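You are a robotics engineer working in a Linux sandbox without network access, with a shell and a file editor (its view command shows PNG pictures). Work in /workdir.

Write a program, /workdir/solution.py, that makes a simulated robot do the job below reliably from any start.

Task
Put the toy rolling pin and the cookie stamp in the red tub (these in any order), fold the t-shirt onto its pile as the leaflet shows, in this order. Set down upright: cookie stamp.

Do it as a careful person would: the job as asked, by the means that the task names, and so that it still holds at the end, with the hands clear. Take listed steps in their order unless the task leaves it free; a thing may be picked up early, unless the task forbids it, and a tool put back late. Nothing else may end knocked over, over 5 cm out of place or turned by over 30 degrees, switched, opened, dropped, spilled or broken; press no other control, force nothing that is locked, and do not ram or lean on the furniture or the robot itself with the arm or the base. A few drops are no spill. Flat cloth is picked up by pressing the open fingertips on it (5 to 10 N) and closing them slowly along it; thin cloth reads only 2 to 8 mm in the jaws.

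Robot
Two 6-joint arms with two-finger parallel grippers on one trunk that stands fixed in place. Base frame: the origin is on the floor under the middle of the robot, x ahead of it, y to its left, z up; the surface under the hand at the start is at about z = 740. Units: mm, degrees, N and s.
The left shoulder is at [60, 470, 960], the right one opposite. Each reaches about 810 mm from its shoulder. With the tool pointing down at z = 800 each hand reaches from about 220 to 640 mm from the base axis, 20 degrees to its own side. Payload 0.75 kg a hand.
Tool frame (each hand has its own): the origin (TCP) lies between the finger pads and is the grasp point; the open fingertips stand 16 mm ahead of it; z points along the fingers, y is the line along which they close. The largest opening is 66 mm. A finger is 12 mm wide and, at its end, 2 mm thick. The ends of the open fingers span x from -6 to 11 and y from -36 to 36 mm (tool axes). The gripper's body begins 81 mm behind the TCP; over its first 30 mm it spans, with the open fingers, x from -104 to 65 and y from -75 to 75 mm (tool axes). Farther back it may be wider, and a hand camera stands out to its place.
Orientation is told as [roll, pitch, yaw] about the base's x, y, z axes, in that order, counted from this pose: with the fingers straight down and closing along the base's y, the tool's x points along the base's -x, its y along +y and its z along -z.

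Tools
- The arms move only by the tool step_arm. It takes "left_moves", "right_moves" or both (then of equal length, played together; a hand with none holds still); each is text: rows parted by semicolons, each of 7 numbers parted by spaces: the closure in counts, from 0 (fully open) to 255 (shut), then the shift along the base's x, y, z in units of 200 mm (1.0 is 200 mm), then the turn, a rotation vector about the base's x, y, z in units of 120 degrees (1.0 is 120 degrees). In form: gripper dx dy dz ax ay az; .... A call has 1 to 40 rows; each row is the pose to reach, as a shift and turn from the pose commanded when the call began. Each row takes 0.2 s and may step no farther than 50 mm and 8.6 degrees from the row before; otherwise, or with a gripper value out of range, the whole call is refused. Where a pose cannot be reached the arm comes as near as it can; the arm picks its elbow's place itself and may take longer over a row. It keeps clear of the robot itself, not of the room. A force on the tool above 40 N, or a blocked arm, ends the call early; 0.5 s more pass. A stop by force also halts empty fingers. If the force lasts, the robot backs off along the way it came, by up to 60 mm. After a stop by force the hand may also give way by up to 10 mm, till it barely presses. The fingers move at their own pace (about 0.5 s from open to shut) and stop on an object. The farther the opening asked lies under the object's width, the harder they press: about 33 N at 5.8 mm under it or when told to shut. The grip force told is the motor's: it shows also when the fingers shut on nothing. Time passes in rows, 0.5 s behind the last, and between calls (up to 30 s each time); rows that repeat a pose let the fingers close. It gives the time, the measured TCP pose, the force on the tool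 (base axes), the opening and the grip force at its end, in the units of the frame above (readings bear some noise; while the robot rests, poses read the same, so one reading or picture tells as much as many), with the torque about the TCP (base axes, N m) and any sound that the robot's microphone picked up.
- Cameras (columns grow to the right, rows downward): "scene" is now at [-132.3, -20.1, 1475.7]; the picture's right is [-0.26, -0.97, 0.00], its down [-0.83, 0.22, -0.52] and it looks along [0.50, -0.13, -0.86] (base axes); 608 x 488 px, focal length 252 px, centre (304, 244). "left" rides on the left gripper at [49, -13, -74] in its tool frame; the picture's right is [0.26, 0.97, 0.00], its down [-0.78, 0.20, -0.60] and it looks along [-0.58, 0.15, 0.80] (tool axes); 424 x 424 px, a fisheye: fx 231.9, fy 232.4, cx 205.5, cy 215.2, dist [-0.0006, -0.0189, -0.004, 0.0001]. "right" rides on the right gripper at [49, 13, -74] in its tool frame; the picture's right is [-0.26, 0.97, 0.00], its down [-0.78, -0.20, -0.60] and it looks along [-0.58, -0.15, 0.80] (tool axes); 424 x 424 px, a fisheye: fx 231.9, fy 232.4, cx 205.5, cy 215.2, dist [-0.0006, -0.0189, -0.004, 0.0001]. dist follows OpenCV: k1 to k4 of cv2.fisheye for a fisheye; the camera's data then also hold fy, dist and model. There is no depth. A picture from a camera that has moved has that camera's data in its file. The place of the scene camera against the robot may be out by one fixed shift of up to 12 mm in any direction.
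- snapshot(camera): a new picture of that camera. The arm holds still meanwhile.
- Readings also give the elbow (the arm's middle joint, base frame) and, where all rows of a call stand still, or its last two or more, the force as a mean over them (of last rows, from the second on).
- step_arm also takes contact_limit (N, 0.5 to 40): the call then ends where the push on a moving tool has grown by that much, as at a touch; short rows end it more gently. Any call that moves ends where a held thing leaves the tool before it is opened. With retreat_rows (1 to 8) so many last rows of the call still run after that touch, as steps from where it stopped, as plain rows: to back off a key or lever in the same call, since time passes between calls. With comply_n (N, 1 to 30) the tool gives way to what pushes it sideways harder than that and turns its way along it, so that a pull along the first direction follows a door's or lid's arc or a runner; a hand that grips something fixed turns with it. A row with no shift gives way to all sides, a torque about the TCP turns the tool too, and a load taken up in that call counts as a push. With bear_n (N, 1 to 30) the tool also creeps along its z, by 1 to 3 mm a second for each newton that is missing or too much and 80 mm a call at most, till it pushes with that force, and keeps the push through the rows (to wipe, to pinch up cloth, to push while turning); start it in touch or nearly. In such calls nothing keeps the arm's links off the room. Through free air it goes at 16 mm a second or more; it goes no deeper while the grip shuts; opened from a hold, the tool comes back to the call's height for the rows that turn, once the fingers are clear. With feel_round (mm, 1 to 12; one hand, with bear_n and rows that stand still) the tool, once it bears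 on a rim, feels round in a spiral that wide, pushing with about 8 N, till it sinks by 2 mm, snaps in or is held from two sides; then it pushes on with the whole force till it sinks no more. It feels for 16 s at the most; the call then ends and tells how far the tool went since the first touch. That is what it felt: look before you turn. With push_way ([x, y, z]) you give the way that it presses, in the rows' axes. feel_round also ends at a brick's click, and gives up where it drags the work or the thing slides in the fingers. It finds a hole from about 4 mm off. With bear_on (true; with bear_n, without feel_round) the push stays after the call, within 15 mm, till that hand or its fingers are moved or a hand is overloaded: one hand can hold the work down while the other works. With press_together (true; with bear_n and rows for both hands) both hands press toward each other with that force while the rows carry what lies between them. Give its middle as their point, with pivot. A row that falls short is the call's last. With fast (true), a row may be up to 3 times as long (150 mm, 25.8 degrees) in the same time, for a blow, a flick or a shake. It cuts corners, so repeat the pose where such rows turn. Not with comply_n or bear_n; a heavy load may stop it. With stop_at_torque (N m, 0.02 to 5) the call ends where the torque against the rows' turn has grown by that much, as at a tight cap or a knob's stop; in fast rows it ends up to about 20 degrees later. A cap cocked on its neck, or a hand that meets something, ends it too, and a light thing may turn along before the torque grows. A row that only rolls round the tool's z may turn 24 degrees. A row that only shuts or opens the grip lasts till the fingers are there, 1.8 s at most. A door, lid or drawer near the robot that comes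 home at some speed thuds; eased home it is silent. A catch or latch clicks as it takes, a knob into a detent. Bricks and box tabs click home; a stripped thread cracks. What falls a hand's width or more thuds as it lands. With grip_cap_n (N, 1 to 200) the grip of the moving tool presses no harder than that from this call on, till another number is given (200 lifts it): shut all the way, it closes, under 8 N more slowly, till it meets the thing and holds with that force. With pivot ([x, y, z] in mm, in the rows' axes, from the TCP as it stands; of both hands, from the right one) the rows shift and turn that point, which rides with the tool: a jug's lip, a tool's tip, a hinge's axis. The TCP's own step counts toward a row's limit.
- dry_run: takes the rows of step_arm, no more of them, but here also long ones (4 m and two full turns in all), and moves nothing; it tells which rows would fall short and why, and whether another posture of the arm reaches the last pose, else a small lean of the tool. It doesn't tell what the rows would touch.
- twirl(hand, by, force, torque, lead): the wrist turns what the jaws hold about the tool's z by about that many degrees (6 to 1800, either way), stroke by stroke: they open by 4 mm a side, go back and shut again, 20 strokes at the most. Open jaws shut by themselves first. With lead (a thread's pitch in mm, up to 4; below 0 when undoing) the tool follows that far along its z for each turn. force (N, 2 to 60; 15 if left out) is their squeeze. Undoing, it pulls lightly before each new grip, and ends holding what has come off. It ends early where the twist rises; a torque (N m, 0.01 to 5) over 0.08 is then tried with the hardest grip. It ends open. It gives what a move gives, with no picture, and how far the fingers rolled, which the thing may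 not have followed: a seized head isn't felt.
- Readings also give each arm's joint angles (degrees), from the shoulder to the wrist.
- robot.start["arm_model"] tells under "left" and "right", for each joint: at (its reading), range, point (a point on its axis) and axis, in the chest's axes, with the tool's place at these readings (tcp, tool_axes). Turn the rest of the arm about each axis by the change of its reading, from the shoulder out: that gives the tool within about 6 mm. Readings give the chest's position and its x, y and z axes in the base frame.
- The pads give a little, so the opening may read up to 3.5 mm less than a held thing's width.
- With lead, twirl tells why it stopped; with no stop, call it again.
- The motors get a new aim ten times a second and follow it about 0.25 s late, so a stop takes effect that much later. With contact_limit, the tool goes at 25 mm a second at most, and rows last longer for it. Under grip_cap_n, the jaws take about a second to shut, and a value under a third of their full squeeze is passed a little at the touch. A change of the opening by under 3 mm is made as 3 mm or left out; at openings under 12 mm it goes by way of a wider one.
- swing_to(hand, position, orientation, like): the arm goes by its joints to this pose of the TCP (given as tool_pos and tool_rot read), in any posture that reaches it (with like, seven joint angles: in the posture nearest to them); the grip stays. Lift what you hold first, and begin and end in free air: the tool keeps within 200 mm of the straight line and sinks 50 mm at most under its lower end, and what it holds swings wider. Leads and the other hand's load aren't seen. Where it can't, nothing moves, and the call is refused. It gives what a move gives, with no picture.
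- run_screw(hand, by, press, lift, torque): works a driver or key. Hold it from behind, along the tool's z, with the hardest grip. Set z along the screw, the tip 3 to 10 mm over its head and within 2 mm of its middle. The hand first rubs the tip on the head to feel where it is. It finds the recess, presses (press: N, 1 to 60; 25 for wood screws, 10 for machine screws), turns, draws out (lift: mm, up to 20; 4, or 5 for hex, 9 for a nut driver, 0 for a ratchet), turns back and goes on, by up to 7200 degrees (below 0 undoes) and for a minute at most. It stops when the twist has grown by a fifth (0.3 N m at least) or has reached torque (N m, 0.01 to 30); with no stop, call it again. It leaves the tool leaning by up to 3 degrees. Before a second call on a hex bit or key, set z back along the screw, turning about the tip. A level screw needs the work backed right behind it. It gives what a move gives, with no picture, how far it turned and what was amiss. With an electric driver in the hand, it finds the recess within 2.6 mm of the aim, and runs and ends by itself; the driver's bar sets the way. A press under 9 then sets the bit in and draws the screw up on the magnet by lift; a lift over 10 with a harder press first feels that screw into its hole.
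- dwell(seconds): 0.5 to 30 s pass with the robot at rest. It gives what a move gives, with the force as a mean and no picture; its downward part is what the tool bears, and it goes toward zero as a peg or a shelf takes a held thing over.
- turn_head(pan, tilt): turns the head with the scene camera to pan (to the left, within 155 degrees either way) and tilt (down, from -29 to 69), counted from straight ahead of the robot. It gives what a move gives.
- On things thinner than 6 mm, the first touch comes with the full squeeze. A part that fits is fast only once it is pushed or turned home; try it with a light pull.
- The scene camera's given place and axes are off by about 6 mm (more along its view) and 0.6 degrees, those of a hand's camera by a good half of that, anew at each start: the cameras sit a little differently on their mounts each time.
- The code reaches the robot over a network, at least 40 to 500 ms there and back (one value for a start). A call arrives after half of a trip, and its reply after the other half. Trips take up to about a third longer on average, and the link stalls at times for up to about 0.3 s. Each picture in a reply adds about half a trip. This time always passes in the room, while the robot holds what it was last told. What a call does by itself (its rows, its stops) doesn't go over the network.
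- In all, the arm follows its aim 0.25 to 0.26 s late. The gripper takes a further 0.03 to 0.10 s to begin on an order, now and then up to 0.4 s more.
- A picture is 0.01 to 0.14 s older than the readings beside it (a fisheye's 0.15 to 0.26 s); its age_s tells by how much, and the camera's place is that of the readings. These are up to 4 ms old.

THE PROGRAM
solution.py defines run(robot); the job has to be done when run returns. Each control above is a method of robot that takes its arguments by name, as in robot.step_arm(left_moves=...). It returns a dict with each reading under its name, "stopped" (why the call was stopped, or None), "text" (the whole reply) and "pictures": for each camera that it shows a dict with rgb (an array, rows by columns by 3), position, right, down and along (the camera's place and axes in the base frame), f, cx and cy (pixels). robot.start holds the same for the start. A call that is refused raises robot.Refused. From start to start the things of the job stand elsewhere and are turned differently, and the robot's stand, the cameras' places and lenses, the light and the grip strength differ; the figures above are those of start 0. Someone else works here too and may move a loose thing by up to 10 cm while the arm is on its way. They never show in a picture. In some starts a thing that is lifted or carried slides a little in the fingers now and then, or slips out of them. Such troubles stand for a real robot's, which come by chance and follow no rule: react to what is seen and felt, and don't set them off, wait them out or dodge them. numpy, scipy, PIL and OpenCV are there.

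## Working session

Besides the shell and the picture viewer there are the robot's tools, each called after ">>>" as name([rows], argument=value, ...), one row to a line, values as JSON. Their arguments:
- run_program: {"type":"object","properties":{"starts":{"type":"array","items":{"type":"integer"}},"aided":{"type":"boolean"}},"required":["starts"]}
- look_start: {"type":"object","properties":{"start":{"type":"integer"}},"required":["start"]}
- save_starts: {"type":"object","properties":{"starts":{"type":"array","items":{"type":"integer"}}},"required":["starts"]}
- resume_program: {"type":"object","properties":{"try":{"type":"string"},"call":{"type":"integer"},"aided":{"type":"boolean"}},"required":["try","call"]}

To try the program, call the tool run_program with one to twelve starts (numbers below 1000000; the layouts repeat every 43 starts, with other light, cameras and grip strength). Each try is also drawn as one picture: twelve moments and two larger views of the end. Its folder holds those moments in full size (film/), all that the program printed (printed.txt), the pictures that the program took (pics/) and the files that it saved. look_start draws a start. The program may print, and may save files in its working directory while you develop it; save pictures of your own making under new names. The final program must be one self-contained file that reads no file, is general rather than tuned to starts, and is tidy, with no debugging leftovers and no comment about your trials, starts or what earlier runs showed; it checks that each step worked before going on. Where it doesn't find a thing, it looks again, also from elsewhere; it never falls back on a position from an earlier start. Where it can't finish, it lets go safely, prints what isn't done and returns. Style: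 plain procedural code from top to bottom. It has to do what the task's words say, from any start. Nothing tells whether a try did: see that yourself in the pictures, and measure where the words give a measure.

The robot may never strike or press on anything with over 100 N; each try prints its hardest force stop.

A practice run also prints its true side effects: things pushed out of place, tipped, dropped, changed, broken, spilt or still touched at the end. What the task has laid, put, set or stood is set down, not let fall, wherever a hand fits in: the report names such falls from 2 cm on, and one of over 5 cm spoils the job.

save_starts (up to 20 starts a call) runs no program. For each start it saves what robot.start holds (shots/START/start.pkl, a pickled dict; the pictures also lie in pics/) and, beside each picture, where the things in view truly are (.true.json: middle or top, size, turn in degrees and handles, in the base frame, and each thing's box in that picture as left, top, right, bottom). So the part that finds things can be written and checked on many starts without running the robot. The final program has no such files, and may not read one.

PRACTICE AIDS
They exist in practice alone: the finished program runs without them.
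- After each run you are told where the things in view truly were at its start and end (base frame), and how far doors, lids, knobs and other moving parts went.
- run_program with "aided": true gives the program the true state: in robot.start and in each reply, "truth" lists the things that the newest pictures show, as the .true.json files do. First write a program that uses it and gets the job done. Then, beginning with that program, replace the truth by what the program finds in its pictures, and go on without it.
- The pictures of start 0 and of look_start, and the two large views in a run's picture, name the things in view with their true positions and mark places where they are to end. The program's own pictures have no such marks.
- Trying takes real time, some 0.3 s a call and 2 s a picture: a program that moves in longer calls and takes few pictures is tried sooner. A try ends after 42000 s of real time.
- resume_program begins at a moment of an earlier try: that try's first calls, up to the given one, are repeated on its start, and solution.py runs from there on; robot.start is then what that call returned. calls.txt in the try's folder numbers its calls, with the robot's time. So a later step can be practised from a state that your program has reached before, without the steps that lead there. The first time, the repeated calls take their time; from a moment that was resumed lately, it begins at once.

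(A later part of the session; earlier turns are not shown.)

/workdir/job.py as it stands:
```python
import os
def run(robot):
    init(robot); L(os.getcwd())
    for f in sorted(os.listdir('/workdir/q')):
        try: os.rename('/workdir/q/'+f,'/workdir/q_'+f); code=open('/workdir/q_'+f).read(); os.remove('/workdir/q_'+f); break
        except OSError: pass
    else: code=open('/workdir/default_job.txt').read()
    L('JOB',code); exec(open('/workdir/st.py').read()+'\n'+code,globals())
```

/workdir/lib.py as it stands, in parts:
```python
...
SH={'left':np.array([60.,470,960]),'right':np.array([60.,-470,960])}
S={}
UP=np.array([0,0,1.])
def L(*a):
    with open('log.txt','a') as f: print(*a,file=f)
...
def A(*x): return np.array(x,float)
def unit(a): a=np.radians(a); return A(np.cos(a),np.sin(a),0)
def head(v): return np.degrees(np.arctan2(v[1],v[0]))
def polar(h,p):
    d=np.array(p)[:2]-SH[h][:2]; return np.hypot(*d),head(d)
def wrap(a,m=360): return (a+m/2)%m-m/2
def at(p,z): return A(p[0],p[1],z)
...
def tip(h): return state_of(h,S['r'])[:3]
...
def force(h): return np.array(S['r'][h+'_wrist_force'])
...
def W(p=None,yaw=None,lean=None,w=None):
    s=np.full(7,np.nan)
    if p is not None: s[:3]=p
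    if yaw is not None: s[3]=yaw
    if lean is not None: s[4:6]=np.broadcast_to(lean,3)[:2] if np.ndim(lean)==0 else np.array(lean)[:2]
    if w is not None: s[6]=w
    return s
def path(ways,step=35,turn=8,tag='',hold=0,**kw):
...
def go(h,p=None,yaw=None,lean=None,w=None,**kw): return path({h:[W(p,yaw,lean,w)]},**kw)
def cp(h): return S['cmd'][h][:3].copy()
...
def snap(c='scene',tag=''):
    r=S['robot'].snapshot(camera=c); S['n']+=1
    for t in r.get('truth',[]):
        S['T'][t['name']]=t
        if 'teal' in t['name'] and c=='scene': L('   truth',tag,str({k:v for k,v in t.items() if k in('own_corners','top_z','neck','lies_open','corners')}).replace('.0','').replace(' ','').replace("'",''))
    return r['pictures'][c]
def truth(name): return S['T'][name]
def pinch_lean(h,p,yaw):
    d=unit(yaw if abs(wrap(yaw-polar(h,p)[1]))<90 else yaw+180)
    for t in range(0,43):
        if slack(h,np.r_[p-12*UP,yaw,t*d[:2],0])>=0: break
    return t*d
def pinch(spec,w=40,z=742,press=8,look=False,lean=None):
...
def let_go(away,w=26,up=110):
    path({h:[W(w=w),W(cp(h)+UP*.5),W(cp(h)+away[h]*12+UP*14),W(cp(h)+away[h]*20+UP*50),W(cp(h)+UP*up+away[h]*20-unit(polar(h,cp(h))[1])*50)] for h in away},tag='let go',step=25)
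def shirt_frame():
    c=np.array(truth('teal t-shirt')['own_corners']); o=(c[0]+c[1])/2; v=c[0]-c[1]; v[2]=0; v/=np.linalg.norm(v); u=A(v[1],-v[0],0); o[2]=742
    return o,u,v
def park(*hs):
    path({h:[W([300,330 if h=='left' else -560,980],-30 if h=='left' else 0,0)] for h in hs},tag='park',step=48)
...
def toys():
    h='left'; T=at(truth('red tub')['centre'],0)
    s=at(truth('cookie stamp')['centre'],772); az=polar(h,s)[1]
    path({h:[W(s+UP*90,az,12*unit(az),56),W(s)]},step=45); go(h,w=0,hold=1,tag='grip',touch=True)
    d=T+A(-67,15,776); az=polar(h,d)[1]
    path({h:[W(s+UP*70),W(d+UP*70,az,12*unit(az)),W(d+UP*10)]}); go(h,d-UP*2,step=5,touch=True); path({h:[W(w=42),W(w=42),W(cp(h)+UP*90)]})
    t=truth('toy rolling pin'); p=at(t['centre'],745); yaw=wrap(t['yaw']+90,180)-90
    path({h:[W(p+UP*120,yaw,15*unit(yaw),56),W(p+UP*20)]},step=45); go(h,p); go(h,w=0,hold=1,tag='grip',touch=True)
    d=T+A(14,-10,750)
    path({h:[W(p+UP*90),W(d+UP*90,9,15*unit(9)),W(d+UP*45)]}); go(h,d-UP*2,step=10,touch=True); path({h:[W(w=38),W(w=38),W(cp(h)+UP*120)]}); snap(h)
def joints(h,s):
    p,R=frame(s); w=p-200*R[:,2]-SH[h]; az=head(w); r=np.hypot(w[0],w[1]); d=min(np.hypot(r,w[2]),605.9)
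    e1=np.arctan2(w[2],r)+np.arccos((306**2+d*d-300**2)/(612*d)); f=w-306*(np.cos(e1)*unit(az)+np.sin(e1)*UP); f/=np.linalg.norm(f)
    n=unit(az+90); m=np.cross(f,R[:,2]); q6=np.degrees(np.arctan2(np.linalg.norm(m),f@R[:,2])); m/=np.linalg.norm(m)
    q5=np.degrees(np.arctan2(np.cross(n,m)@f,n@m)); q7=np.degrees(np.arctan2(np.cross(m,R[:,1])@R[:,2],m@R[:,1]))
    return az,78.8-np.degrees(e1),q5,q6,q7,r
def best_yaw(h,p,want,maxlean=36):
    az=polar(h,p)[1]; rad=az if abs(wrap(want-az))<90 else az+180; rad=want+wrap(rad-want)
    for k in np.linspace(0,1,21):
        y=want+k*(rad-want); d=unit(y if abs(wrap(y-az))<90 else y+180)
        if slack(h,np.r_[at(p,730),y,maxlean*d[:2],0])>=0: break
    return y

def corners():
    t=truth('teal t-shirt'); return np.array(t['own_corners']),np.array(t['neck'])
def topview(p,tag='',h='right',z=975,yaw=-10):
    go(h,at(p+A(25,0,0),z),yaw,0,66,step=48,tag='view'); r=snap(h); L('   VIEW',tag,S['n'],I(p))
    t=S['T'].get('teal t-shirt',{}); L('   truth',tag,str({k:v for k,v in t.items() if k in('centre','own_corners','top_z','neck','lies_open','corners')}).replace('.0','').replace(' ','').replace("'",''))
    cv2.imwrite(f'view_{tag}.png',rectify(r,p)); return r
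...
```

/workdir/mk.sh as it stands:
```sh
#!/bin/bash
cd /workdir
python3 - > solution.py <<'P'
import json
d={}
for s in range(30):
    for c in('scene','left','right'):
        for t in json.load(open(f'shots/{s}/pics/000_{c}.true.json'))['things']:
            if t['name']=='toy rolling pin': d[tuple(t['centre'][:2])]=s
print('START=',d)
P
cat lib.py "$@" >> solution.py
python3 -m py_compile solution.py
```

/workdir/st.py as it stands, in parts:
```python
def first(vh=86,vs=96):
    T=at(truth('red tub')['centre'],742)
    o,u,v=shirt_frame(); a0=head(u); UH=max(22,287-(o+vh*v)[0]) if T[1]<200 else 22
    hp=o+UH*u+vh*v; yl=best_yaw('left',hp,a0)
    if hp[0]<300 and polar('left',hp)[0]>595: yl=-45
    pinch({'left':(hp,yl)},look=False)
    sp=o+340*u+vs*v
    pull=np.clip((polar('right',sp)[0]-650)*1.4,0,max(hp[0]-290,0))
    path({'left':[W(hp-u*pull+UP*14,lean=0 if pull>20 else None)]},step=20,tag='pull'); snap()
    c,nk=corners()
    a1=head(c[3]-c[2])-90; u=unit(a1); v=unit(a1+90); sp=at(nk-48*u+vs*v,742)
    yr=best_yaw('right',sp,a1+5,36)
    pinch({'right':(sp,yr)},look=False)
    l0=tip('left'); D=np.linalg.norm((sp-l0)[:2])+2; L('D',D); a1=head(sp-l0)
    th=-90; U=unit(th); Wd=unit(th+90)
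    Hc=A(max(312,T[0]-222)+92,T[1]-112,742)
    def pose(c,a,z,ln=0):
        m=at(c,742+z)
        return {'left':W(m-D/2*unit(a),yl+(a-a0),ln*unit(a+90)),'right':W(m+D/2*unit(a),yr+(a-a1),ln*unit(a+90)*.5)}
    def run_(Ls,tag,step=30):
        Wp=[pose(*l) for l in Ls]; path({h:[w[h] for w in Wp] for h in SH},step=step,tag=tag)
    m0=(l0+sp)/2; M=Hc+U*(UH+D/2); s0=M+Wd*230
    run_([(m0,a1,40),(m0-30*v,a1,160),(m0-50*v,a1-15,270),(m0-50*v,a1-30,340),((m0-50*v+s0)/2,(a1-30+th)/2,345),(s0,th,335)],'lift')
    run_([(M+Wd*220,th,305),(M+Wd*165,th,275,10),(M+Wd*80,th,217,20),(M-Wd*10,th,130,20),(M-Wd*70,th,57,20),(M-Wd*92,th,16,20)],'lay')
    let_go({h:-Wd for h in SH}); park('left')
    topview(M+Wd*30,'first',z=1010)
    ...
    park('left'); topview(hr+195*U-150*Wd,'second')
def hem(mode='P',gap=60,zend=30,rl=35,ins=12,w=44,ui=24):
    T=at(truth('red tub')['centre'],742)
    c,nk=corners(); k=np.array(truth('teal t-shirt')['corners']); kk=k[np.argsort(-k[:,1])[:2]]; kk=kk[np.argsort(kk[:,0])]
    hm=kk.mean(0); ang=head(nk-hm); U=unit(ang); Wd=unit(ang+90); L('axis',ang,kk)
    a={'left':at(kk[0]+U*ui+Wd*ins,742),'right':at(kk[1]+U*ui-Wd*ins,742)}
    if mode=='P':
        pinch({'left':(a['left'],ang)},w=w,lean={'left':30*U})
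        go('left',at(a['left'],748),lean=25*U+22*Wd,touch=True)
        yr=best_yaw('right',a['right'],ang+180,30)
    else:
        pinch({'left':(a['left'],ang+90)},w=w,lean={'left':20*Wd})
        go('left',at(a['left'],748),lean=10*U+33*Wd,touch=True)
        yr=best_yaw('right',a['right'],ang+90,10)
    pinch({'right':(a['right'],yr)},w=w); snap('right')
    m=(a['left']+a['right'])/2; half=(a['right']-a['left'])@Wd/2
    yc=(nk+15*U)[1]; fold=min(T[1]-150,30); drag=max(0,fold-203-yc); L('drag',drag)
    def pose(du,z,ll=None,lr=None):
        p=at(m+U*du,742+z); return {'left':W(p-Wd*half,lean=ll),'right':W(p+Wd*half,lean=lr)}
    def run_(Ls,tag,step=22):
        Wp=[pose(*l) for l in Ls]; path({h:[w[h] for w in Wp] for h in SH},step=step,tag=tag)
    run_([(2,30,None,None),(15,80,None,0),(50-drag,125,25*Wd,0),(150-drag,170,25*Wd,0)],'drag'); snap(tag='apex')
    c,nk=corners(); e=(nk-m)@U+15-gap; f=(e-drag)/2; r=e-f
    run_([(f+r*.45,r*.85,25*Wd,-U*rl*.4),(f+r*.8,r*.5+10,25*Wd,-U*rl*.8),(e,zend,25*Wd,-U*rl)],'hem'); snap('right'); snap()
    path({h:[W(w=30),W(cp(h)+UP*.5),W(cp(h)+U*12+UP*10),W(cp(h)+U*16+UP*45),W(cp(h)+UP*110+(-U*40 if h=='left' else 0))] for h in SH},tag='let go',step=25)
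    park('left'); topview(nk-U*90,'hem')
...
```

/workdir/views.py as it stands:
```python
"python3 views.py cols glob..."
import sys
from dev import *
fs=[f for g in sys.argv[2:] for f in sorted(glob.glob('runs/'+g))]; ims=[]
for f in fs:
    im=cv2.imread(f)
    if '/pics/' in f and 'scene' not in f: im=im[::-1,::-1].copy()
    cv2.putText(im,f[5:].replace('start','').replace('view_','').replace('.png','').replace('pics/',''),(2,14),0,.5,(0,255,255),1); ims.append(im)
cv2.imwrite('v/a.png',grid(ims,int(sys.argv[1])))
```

View /workdir/v/a.png

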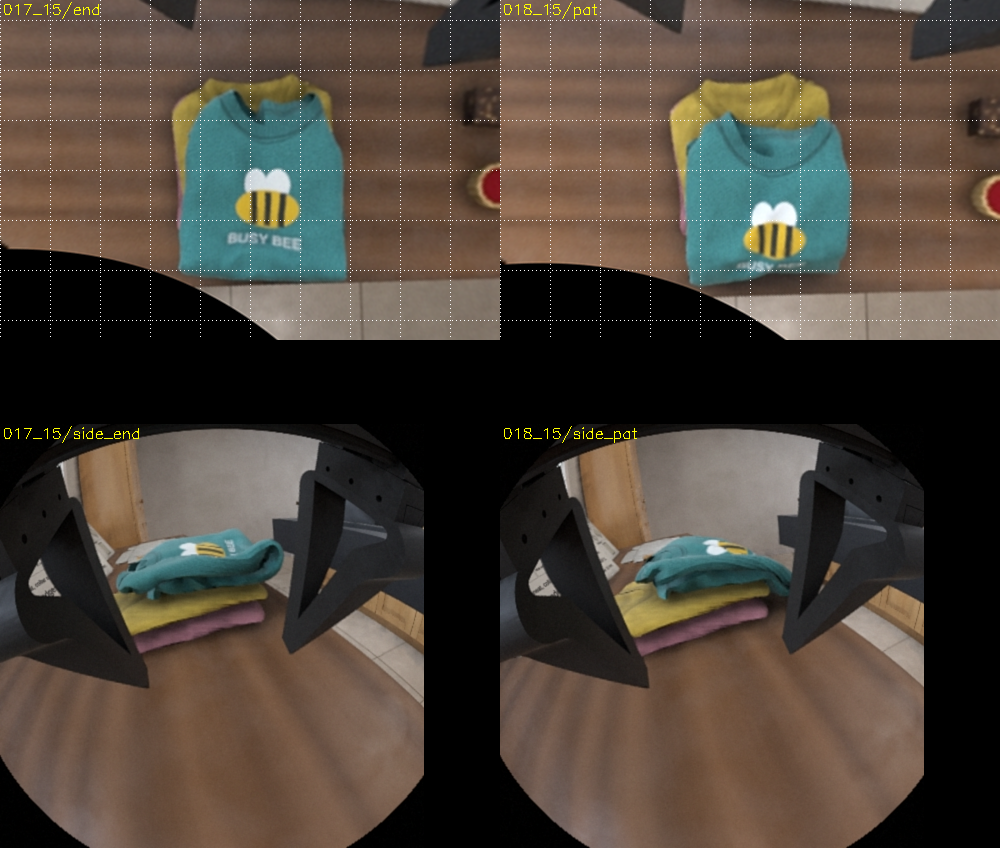

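```bash
cd /workdir && python3 - <<'P'
s=open('lib.py').read()
a=s.index("    t=truth('toy rolling pin'); p=at(t['centre'],745)"); b=s.index('def joints(')
s=s[:a]+'''    for _ in range(3):
        t=truth('toy rolling pin'); p=at(t['centre'],745); yaw=wrap(t['yaw']+90,180)-90
        path({h:[W(p+UP*120,yaw,15*unit(yaw),56),W(p+UP*50)]},step=45); snap(h); go(h,p); go(h,w=0,hold=1,tag='grip',touch=True)
        d=T+A(14,-10,750)
        if not path({h:[W(p+UP*65),W(d+UP*60,9,15*unit(9))]}): go(h,at(cp(h),900),w=66); snap(h); continue
        snap(h); go(h,d-UP*2,step=10,touch=True); path({h:[W(w=38),W(w=38),W(cp(h)+UP*120)]}); snap(h); break
'''+s[b:]
open('lib.py','w').write(s)
s=open('st.py').read()
a=s.index('def first('); b=s.index('def hem(')
s='''def slide():
    T=at(truth('red tub')['centre'],742); o,u,v=shirt_frame(); h='left'
    hp=o+22*u+86*v; d=A(min(0,max(T[0]-222,292)-hp[0]),-62-hp[1],0)
    if d[1]<12: return
    p=at(o+36*u+122*v,742); y=polar(h,p)[1]; ln=pinch_lean(h,p,y); p[2]+=8*np.sin(np.radians(np.linalg.norm(ln)))
    path({h:[W(p+70*UP,y,ln,40),W(p+22*UP)]},tag='over',step=45); snap(h)
    go(h,p-5*UP,step=9,tag='down',touch=True); ex=np.clip((7-force(h)[2])/.7,-3,12)
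    path({h:[W(cp(h)-UP*ex),W(cp(h)-UP*(ex+4)+d*1.1,y-d[1]*.12,ln*.6)]},step=14,tag='slide',touch=True,steady=True)
    go(h,cp(h)+UP*110,tag='up'); snap(h); topview(o+150*u+40*v,'slide',z=1040)
def first(vh=86,vs=92):
    T=at(truth('red tub')['centre'],742); park('right'); snap()
    c,nk=corners(); v=at(c[0]-c[1],0); v/=np.linalg.norm(v); u=A(v[1],-v[0],0); o=at(c[0]-150*v,742); a0=head(u); UH=22
    hp=o+UH*u+vh*v; yl=best_yaw('left',hp,a0,25)
    pinch({'left':(hp,yl)},look=True)
    a1=head(c[3]-c[2])-90; sp=at(nk-48*unit(a1)+vs*unit(a1+90),742)
    pull=np.clip((polar('right',sp)[0]-650)*1.4,0,max(hp[0]-280,0)); u=unit(head(sp-hp))
    path({'left':[W(hp-u*pull+UP*14,lean=0 if pull>20 else None)]},step=20,tag='pull'); snap()
    c,nk=corners()
    a1=head(c[3]-c[2])-90; u=unit(a1); v=unit(a1+90); sp=at(nk-48*u+vs*v,742)
    yr=best_yaw('right',sp,a1+5,36)
    pinch({'right':(sp,yr)},look=True)
    l0=tip('left'); D=np.linalg.norm((sp-l0)[:2])+2; L('D',D); a1=head(sp-l0)
    th=-90; U=unit(th); Wd=unit(th+90)
    Hc=A(max(312,T[0]-222)+92,T[1]-112,742)
    def pose(c,a,z,ln=0):
        m=at(c,742+z)
        return {'left':W(m-D/2*unit(a),yl+(a-a1),ln*unit(a+90)),'right':W(m+D/2*unit(a),yr+(a-a1),ln*unit(a+90)*.5)}
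    def run_(Ls,tag,step=30):
        Wp=[pose(*l) for l in Ls]; path({h:[w[h] for w in Wp] for h in SH},step=step,tag=tag)
    m0=(l0+sp)/2; M=Hc+U*(UH+D/2); s0=M+Wd*230
    run_([(m0,a1,40),(m0-30*v,a1,160),(m0-50*v,a1-15,270),(m0-50*v,a1-30,340),((m0-50*v+s0)/2,(a1-30+th)/2,345),(s0,th,335)],'lift')
    run_([(M+Wd*220,th,305),(M+Wd*165,th,275,10),(M+Wd*80,th,217,20),(M-Wd*10,th,130,20),(M-Wd*70,th,57,20),(M-Wd*92,th,16,20)],'lay')
    let_go({h:-Wd for h in SH}); park('left'); S['near']=M-Wd*92
    topview(M+Wd*30,'first',z=1010)
def second(ur=272,vr=193,tr=110,ul=22,vl=131,tl=62,lean=42,w=32,wo=26,zend=14,away=12,hi=10,dy=0,flat=0):
    c,nk=corners(); hr=c[1]; tp=c[2]; ang=head(tp-hr)-14.6; U=unit(ang); Wd=unit(ang+90); L('axis',ang)
    a={'right':at(tp+(ur-307)*U+(vr-230)*Wd,742),'left':at(hr+ul*U+(vl-150)*Wd,742)}
    yaw={'left':best_yaw('left',a['left'],ang,25),'right':best_yaw('right',a['right'],ang+180+dy,25)}
    pinch({h:(a[h],yaw[h]) for h in a},w=w,look=True)
    d={'right':tr/2,'left':tl/2}; dd={'left':0,'right':dy}
    path({h:[W(at(a[h]-Wd*d[h]*t,742+(d[h]+hi+(12 if h=='right' else 4))*zz+(zend*max(t-1,0))),yaw[h]-dd[h]*t,max(t-.5,0)/1.5*lean*unit(ang+90-dd[h]*(t-1))) for t,zz in((.1,.3),(.5,.8),(1,.95),(1.5,.68),(2.0,0.))] for h in a},step=20,tag='fold2'); snap('right'); snap('left')
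    path({h:[W(w=wo),W(cp(h)+UP*.5),W(cp(h)-Wd*(away+flat)+UP*(2 if flat else 10)),W(cp(h)-Wd*(away+flat+10)+UP*45),W(cp(h)+UP*110-Wd*away,lean=0)] for h in a},tag='let go',step=25,touch=True)
    park('left'); topview(hr+195*U-140*Wd,'second')
'''+s[b:]
open('st.py','w').write(s)
P
./mk.sh job.py; echo "park('right'); snap(); toys(); park('left'); snap(); slide(); first(); second(**{21:dict(dy=27),0:dict(dy=27,flat=25),3:dict(dy=0,flat=25),16:dict(dy=27,lean=30,w=28,vr=196)}[S['id']])" > default_job.txt;  N=3 python3 fake.py 0 3 16 21 2>&1 | tail -30
```

```text
     ! short over left -178 [326, -433, 769, -74, 12, -40, 32]
     ! wrist over right [0, 40, 0, 67, -175, 514] [574, -468, 820, 175, 0, 0, 33]
     ! short down left -1000000000 [326, -433, 767, -74, 16, -56, 32]
   VIEW second 56 [434, -615, 
     ! wrist pinch right [32, 68, 0, 7, 0, 558] [678, -87, 731, 32, 44, 27, 40]
     ! short over left -147 [376, -383, 769, -70, 15, -39, 32]
     ! wrist over left [-67, 67, -16, 6, 11, 586] [362, -254, 847, -62, 25, -62, 31]
   VIEW second 56 [484, -565, 
     ! short over left -119 [276, -383, 769, -76, 10, -41, 28]
     ! wrist over right [7, 32, 0, 61, -168, 470] [527, -415, 820, 175, 0, 0, 30]
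     ! short down left -1000000000 [276, -383, 767, -76, 14, -56, 28]
   VIEW second 56 [384, -565, 
     ! short over left -193 [376, -433, 769, -71, 14, -40, 32]
     ! wrist over right [0, 51, 0, 77, -175, 563] [623, -469, 820, 175, 0, 0, 33]
     ! short down left -1000000000 [376, -433, 767, -71, 19, -55, 32]
   VIEW second 56 [484, -615, 
0
3
16
21
```

>>> run_program(starts=[0,3,16,21], aided=true)

```text
start 0: the program ran to its end; ended at 100 s after 56 calls; force stops 0; side effects: none; picture: runs/019_start0/film.png
truly, at the start (base frame, mm): toy rolling pin middle [337.0, 117.0, 756.0], turned -70.0 degrees; kid tub top [505.0, 110.0, 744.0], turned -90.0 degrees; cookie stamp middle [446.0, -34.0, 771.0], turned -109.0 degrees; teal t-shirt middle [505.0, -239.0, 742.0], its own corners (two of the hem, then the upper outer ends) [[287.0, -107.0, 742.0], [314.0, -407.0, 743.0], [626.0, -460.0, 743.0], [586.0, -1.0, 743.0]], the middle of its top edge [684.0, -224.0, 742.0], 100% lying open; red tub middle [505.0, 110.0, 762.0], turned -90.0 degrees; hexagon cake middle [345.0, 510.0, 758.0], turned -90.0 degrees
truly, at the end (base frame, mm): toy rolling pin middle [525.0, 107.0, 760.0], turned 10.0 degrees; kid tub top [505.0, 110.0, 744.0], turned -90.0 degrees; cookie stamp middle [439.0, 128.0, 775.0], turned -99.0 degrees; teal t-shirt middle [365.0, -201.0, 749.0], its own corners (two of the hem, then the upper outer ends) [[330.0, -2.0, 752.0], [428.0, -14.0, 767.0], [396.0, -316.0, 769.0], [393.0, -290.0, 746.0]], the middle of its top edge [365.0, -378.0, 742.0], 52% lying open; hexagon cake middle [345.0, 510.0, 758.0], turned -90.0 degrees; hexagon cake middle [345.0, 600.0, 758.0], turned -90.0 degrees; birthday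 candle middle [474.0, 570.0, 775.0], turned -90.0 degrees; red tub middle [505.0, 110.0, 762.0], turned -90.0 degrees; birthday candle middle [474.0, 620.0, 775.0], turned -90.0 degrees; low wooden block middle [450.0, 620.0, 753.0], turned -90.0 degrees; folded yellow t-shirt middle [425.0, -575.0, 770.0], turned -74.0 degrees; folded pink t-shirt middle [429.0, -565.0, 750.0], turned -77.0 degrees

start 3: the program ran to its end; ended at 114 s after 56 calls; force stops 0; side effects: none; picture: runs/019_start3/film.png
truly, at the start (base frame, mm): toy rolling pin middle [371.0, 156.0, 756.0], turned 79.0 degrees; kid tub top [555.0, 160.0, 744.0], turned -90.0 degrees; cookie stamp middle [440.0, -7.0, 771.0], turned -114.0 degrees; teal t-shirt middle [555.0, -190.0, 742.0], its own corners (two of the hem, then the upper outer ends) [[337.0, -57.0, 742.0], [364.0, -357.0, 743.0], [676.0, -410.0, 743.0], [636.0, 49.0, 743.0]], the middle of its top edge [734.0, -174.0, 742.0], 100% lying open; red tub middle [555.0, 160.0, 762.0], turned -90.0 degrees
truly, at the end (base frame, mm): toy rolling pin middle [572.0, 160.0, 760.0], turned -169.0 degrees; kid tub top [555.0, 160.0, 744.0], turned -90.0 degrees; cookie stamp middle [490.0, 176.0, 775.0], turned -97.0 degrees; teal t-shirt middle [382.0, -152.0, 748.0], its own corners (two of the hem, then the upper outer ends) [[334.0, 44.0, 758.0], [440.0, 43.0, 753.0], [457.0, -203.0, 771.0], [402.0, -248.0, 748.0]], the middle of its top edge [377.0, -327.0, 742.0], 61% lying open; hexagon cake middle [395.0, 560.0, 758.0], turned -90.0 degrees; red tub middle [555.0, 160.0, 762.0], turned -90.0 degrees; hexagon cake middle [395.0, 650.0, 758.0], turned -90.0 degrees; folded yellow t-shirt middle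 [469.0, -518.0, 770.0], turned -108.0 degrees; folded pink t-shirt middle [472.0, -515.0, 750.0], turned -111.0 degrees

start 16: the program ran to its end; ended at 100 s after 56 calls; force stops 0; side effects: none; picture: runs/019_start16/film.png
truly, at the start (base frame, mm): toy rolling pin middle [282.0, 118.0, 756.0], turned -81.0 degrees; kid tub top [455.0, 160.0, 744.0], turned -90.0 degrees; cookie stamp middle [383.0, 33.0, 771.0], turned -99.0 degrees; teal t-shirt middle [455.0, -190.0, 742.0], its own corners (two of the hem, then the upper outer ends) [[237.0, -57.0, 742.0], [264.0, -357.0, 743.0], [576.0, -410.0, 743.0], [536.0, 49.0, 743.0]], the middle of its top edge [634.0, -174.0, 742.0], 100% lying open; red tub middle [455.0, 160.0, 762.0], turned -90.0 degrees
truly, at the end (base frame, mm): toy rolling pin middle [474.0, 158.0, 760.0], turned 11.0 degrees; kid tub top [455.0, 160.0, 744.0], turned -90.0 degrees; cookie stamp middle [390.0, 174.0, 775.0], turned -87.0 degrees; teal t-shirt middle [393.0, -146.0, 748.0], its own corners (two of the hem, then the upper outer ends) [[345.0, 54.0, 752.0], [461.0, 50.0, 757.0], [427.0, -238.0, 777.0], [425.0, -238.0, 746.0]], the middle of its top edge [392.0, -321.0, 742.0], 59% lying open; hexagon cake middle [295.0, 560.0, 758.0], turned -90.0 degrees; red tub middle [455.0, 160.0, 762.0], turned -90.0 degrees; hexagon cake middle [295.0, 650.0, 758.0], turned -90.0 degrees; low wooden block middle [400.0, 670.0, 753.0], turned -90.0 degrees

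start 21: the program ran to its end; ended at 112 s after 56 calls; force stops 0; side effects: none; picture: runs/019_start21/film.png
truly, at the start (base frame, mm): toy rolling pin middle [382.0, 135.0, 756.0], turned -76.0 degrees; kid tub top [555.0, 110.0, 744.0], turned -90.0 degrees; cookie stamp middle [438.0, 4.0, 771.0], turned -82.0 degrees; teal t-shirt middle [555.0, -239.0, 742.0], its own corners (two of the hem, then the upper outer ends) [[337.0, -107.0, 742.0], [364.0, -407.0, 743.0], [676.0, -460.0, 743.0], [636.0, -1.0, 743.0]], the middle of its top edge [734.0, -224.0, 742.0], 100% lying open; red tub middle [555.0, 110.0, 762.0], turned -90.0 degrees
truly, at the end (base frame, mm): toy rolling pin middle [571.0, 106.0, 760.0], turned 14.0 degrees; kid tub top [555.0, 109.0, 744.0], turned -90.0 degrees; cookie stamp middle [494.0, 126.0, 775.0], turned -70.0 degrees; teal t-shirt middle [403.0, -195.0, 748.0], its own corners (two of the hem, then the upper outer ends) [[351.0, -3.0, 756.0], [393.0, -6.0, 758.0], [476.0, -225.0, 773.0], [441.0, -299.0, 751.0]], the middle of its top edge [418.0, -373.0, 742.0], 57% lying open; hexagon cake middle [395.0, 510.0, 758.0], turned -90.0 degrees; hexagon cake middle [395.0, 600.0, 758.0], turned -90.0 degrees; red tub middle [555.0, 109.0, 762.0], turned -90.0 degrees; low wooden block middle [500.0, 620.0, 753.0], turned -90.0 degrees
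```

```bash
cd /workdir; for s in 0 16 21 3; do echo $s; grep -E "pinch|slide|pull|short|wrist|truth (first|second|slide)|>|stopped|^D" runs/019_start$s/log.txt | cut -c1-250; done; python3 views.py 4 '019*/view_slide.png' '019*/view_first.png' '019*/view_second.png'
```

```text
0
JOB park('right'); snap(); toys(); park('left'); snap(); slide(); first(); second(**{21:dict(dy=27),0:dict(dy=27,flat=25),3:dict(dy=0,flat=25),16:dict(dy=27,lean=30,w=28,vr=196)}[S['id']])
#22  36.8 [86] slide l cmd [300,-14,736,-79,5,-10] err [1,-11,8] F [2,-9,11] w 38.1 g 1 q [64,46,0,79,1,43,-16] 
   VIEW slide 26 [446, -204, 742]
   truth slide {centre:[446,-173,742],corners:[[236,-280,711],[503,-418,743],[587,34,742],[273,13,742]],top_z:747,own_corners:[[273,13,742],[236,-280,711],[503,-418,743],[587,34,742]],lies_open:1,neck:[623,-206,742]}
#32  51.9 [153] pinch l cmd [287,-53,741,-7,0,0] err [0,-3,1] F [0,0,8] w 3.5 g 11 q [67,60,0,49,0,71,59] 
#33  52.7 [165] pull l cmd [287,-53,756,-7,0,0] err [-1,0,-4] F [2,-5,-4] w 3.5 g 11 q [67,59,0,49,0,72,59] 
#38  60.7 [298] pinch r cmd [592,-106,742,-6,21,-2] err [4,3,2] F [12,11,8] w 4.2 g 9 q [39,68,0,36,-17,62,51] 
D 312.10000897549196
   truth first {centre:[397,-207,745],corners:[[288,-5,742],[321,-394,750],[594,-299,749],[521,-10,752]],top_z:774,own_corners:[[341,-9,748],[516,-9,742],[584,-304,753],[420,-298,747]],lies_open:0.76,neck:[371,-384,742]}
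#49  88.1 [572] pinch r cmd [548,-268,742,115,0,0] err [0,1,-1] F [-5,0,5] w 3.2 g 28 q [23,50,0,70,0,60,-92] 
#49  88.1 [572] pinch l cmd [496,-30,743,-77,6,-24] err [2,-4,3] F [6,-6,4] w 2.2 g 32 q [45,67,0,39,16,53,-39] 
   truth second {centre:[365,-201,749],corners:[[276,-1,742],[314,-389,747],[406,-390,742],[434,-1,744]],top_z:779,own_corners:[[330,-2,752],[428,-14,767],[396,-316,769],[393,-290,746]],lies_open:0.52,neck:[365,-378,742]}
16
JOB park('right'); snap(); toys(); park('left'); snap(); slide(); first(); second(**{21:dict(dy=27),0:dict(dy=27,flat=25),3:dict(dy=0,flat=25),16:dict(dy=27,lean=30,w=28,vr=196)}[S['id']])
#22  35.2 [59] slide l cmd [275,-19,736,-76,0,-1] err [-2,-11,9] F [2,-11,13] w 38.5 g 0 q [67,51,0,67,0,60,-9] 
   VIEW slide 26 [396, -154, 742]
   truth slide {centre:[435,-160,742],corners:[[220,-294,742],[520,-396,743],[551,61,741],[243,6,742]],top_z:748,own_corners:[[243,6,742],[220,-294,742],[520,-396,743],[551,61,741]],lies_open:1,neck:[615,-173,742]}
#32  50.2 [110] pinch l cmd [260,-59,744,-4,0,0] err [0,-3,3] F [-3,6,5] w 3.3 g 33 q [69,59,0,52,0,70,64] 
#33  51.1 [117] pull l cmd [260,-59,756,-4,0,0] err [0,-2,0] F [5,-11,-4] w 3.1 g 33 q [69,58,0,52,0,71,64] 
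#38  59.5 [238] pinch r cmd [572,-76,743,0,21,0] err [2,3,2] F [-2,-2,4] w 2.7 g 33 q [42,68,0,36,-16,61,48] 
D 314.3597272853689
   truth first {centre:[402,-148,746],corners:[[299,52,760],[331,-334,745],[581,-252,744],[509,55,742]],top_z:770,own_corners:[[343,52,752],[497,53,742],[593,-232,741],[419,-241,747]],lies_open:0.76,neck:[383,-324,742]}
#49  87.7 [527] pinch r cmd [557,-199,744,121,0,0] err [2,1,-2] F [6,3,9] w 4.0 g 6 q [29,58,0,53,0,68,-92] 
#49  87.7 [527] pinch l cmd [480,30,741,-86,0,-7] err [2,-4,4] F [-8,9,4] w 1.9 g 33 q [45,67,0,35,4,73,-42] 
   truth second {centre:[393,-146,748],corners:[[299,52,759],[320,-312,745],[492,-295,748],[476,50,749]],top_z:781,own_corners:[[345,54,752],[461,50,757],[427,-238,777],[425,-238,746]],lies_open:0.59,neck:[392,-321,742]}
21
JOB park('right'); snap(); toys(); park('left'); snap(); slide(); first(); second(**{21:dict(dy=27),0:dict(dy=27,flat=25),3:dict(dy=0,flat=25),16:dict(dy=27,lean=30,w=28,vr=196)}[S['id']])
#22  37.9 [66] slide l cmd [341,-14,732,-75,8,-14] err [4,-15,10] F [4,-10,7] w 40.5 g 0 q [60,48,0,76,1,39,-15] 
   VIEW slide 26 [496, -204, 742]
   truth slide {centre:[497,-164,742],corners:[[287,-285,721],[570,-404,743],[628,47,744],[313,10,742]],top_z:748,own_corners:[[313,10,742],[287,-285,721],[570,-404,743],[628,47,744]],lies_open:1,neck:[676,-185,742]}
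#32  53.7 [127] pinch l cmd [329,-56,738,-5,0,0] err [0,-3,1] F [1,-2,5] w 4.2 g 10 q [63,68,0,33,0,79,58] 
#33  55.0 [147] pull l cmd [280,-51,756,-5,0,0] err [0,-2,3] F [6,-13,-2] w 4.2 g 10 q [67,58,0,51,0,72,62] 
#38  68.5 [422] pinch r cmd [592,-64,737,-1,34,-1] err [7,6,10] F [1,2,5] w 4.0 g 10 q [45,69,0,38,-31,52,61] 
D 315.26045098476146
   truth first {centre:[417,-201,745],corners:[[304,-4,745],[326,-376,747],[620,-277,743],[529,2,742]],top_z:767,own_corners:[[363,-7,758],[518,1,742],[620,-277,743],[432,-304,751]],lies_open:0.76,neck:[403,-378,742]}
#49  98.4 [637] pinch r cmd [580,-246,744,123,0,0] err [2,-1,-2] F [-2,-2,7] w 2.1 g 16 q [23,58,0,53,0,68,-99] 
#49  98.4 [637] pinch l cmd [501,-23,736,-79,5,-25] err [4,-5,4] F [-3,2,5] w 2.1 g 33 q [44,68,0,37,17,55,-42] 
   truth second {centre:[403,-195,748],corners:[[293,-6,740],[340,-376,746],[508,-342,750],[448,12,743]],top_z:787,own_corners:[[351,-3,756],[393,-6,758],[476,-225,773],[441,-299,751]],lies_open:0.57,neck:[418,-373,742]}
3
JOB park('right'); snap(); toys(); park('left'); snap(); slide(); first(); second(**{21:dict(dy=27),0:dict(dy=27,flat=25),3:dict(dy=0,flat=25),16:dict(dy=27,lean=30,w=28,vr=196)}[S['id']])
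#22  40.5 [76] slide l cmd [341,-19,731,-67,4,-7] err [5,-11,11] F [6,-8,11] w 40.5 g 0 q [60,53,0,64,0,54,-6] 
   VIEW slide 26 [496, -154, 742]
   truth slide {centre:[510,-149,742],corners:[[309,6,742],[301,-294,742],[606,-382,743],[617,77,742]],top_z:747,own_corners:[[309,6,742],[301,-294,742],[606,-382,743],[617,77,742]],lies_open:1,neck:[690,-153,742]}
#32  56.7 [129] pinch l cmd [329,-59,742,-2,2,0] err [0,-1,-2] F [-4,9,3] w 3.9 g 12 q [64,67,0,35,-2,77,62] 
#33  58.0 [153] pull l cmd [280,-58,756,-2,0,0] err [2,1,-4] F [6,-15,-3] w 3.9 g 12 q [67,60,0,48,0,73,66] 
#38  71.7 [355] pinch r cmd [596,-36,738,13,35,8] err [6,6,8] F [-1,0,5] w 3.0 g 14 q [44,68,0,40,-27,43,47] 
D 317.3899785653398
   truth first {centre:[411,-150,745],corners:[[298,47,746],[330,-327,751],[611,-241,742],[516,55,742]],top_z:769,own_corners:[[356,44,758],[504,52,742],[611,-241,742],[424,-243,748]],lies_open:0.77,neck:[396,-324,742]}
#49  99.9 [603] pinch r cmd [571,-210,742,95,0,0] err [2,1,0] F [-9,-5,5] w 1.8 g 18 q [27,61,0,47,0,72,-68] 
#49  99.9 [603] pinch l cmd [487,28,740,-85,1,-9] err [5,-3,2] F [5,-4,8] w 2.3 g 20 q [44,67,0,36,6,70,-42] 
   truth second {centre:[382,-152,748],corners:[[285,46,733],[303,-322,754],[485,-299,753],[461,44,751]],top_z:784,own_corners:[[334,44,758],[440,43,753],[457,-203,771],[402,-248,748]],lies_open:0.61,neck:[377,-327,742]}
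```

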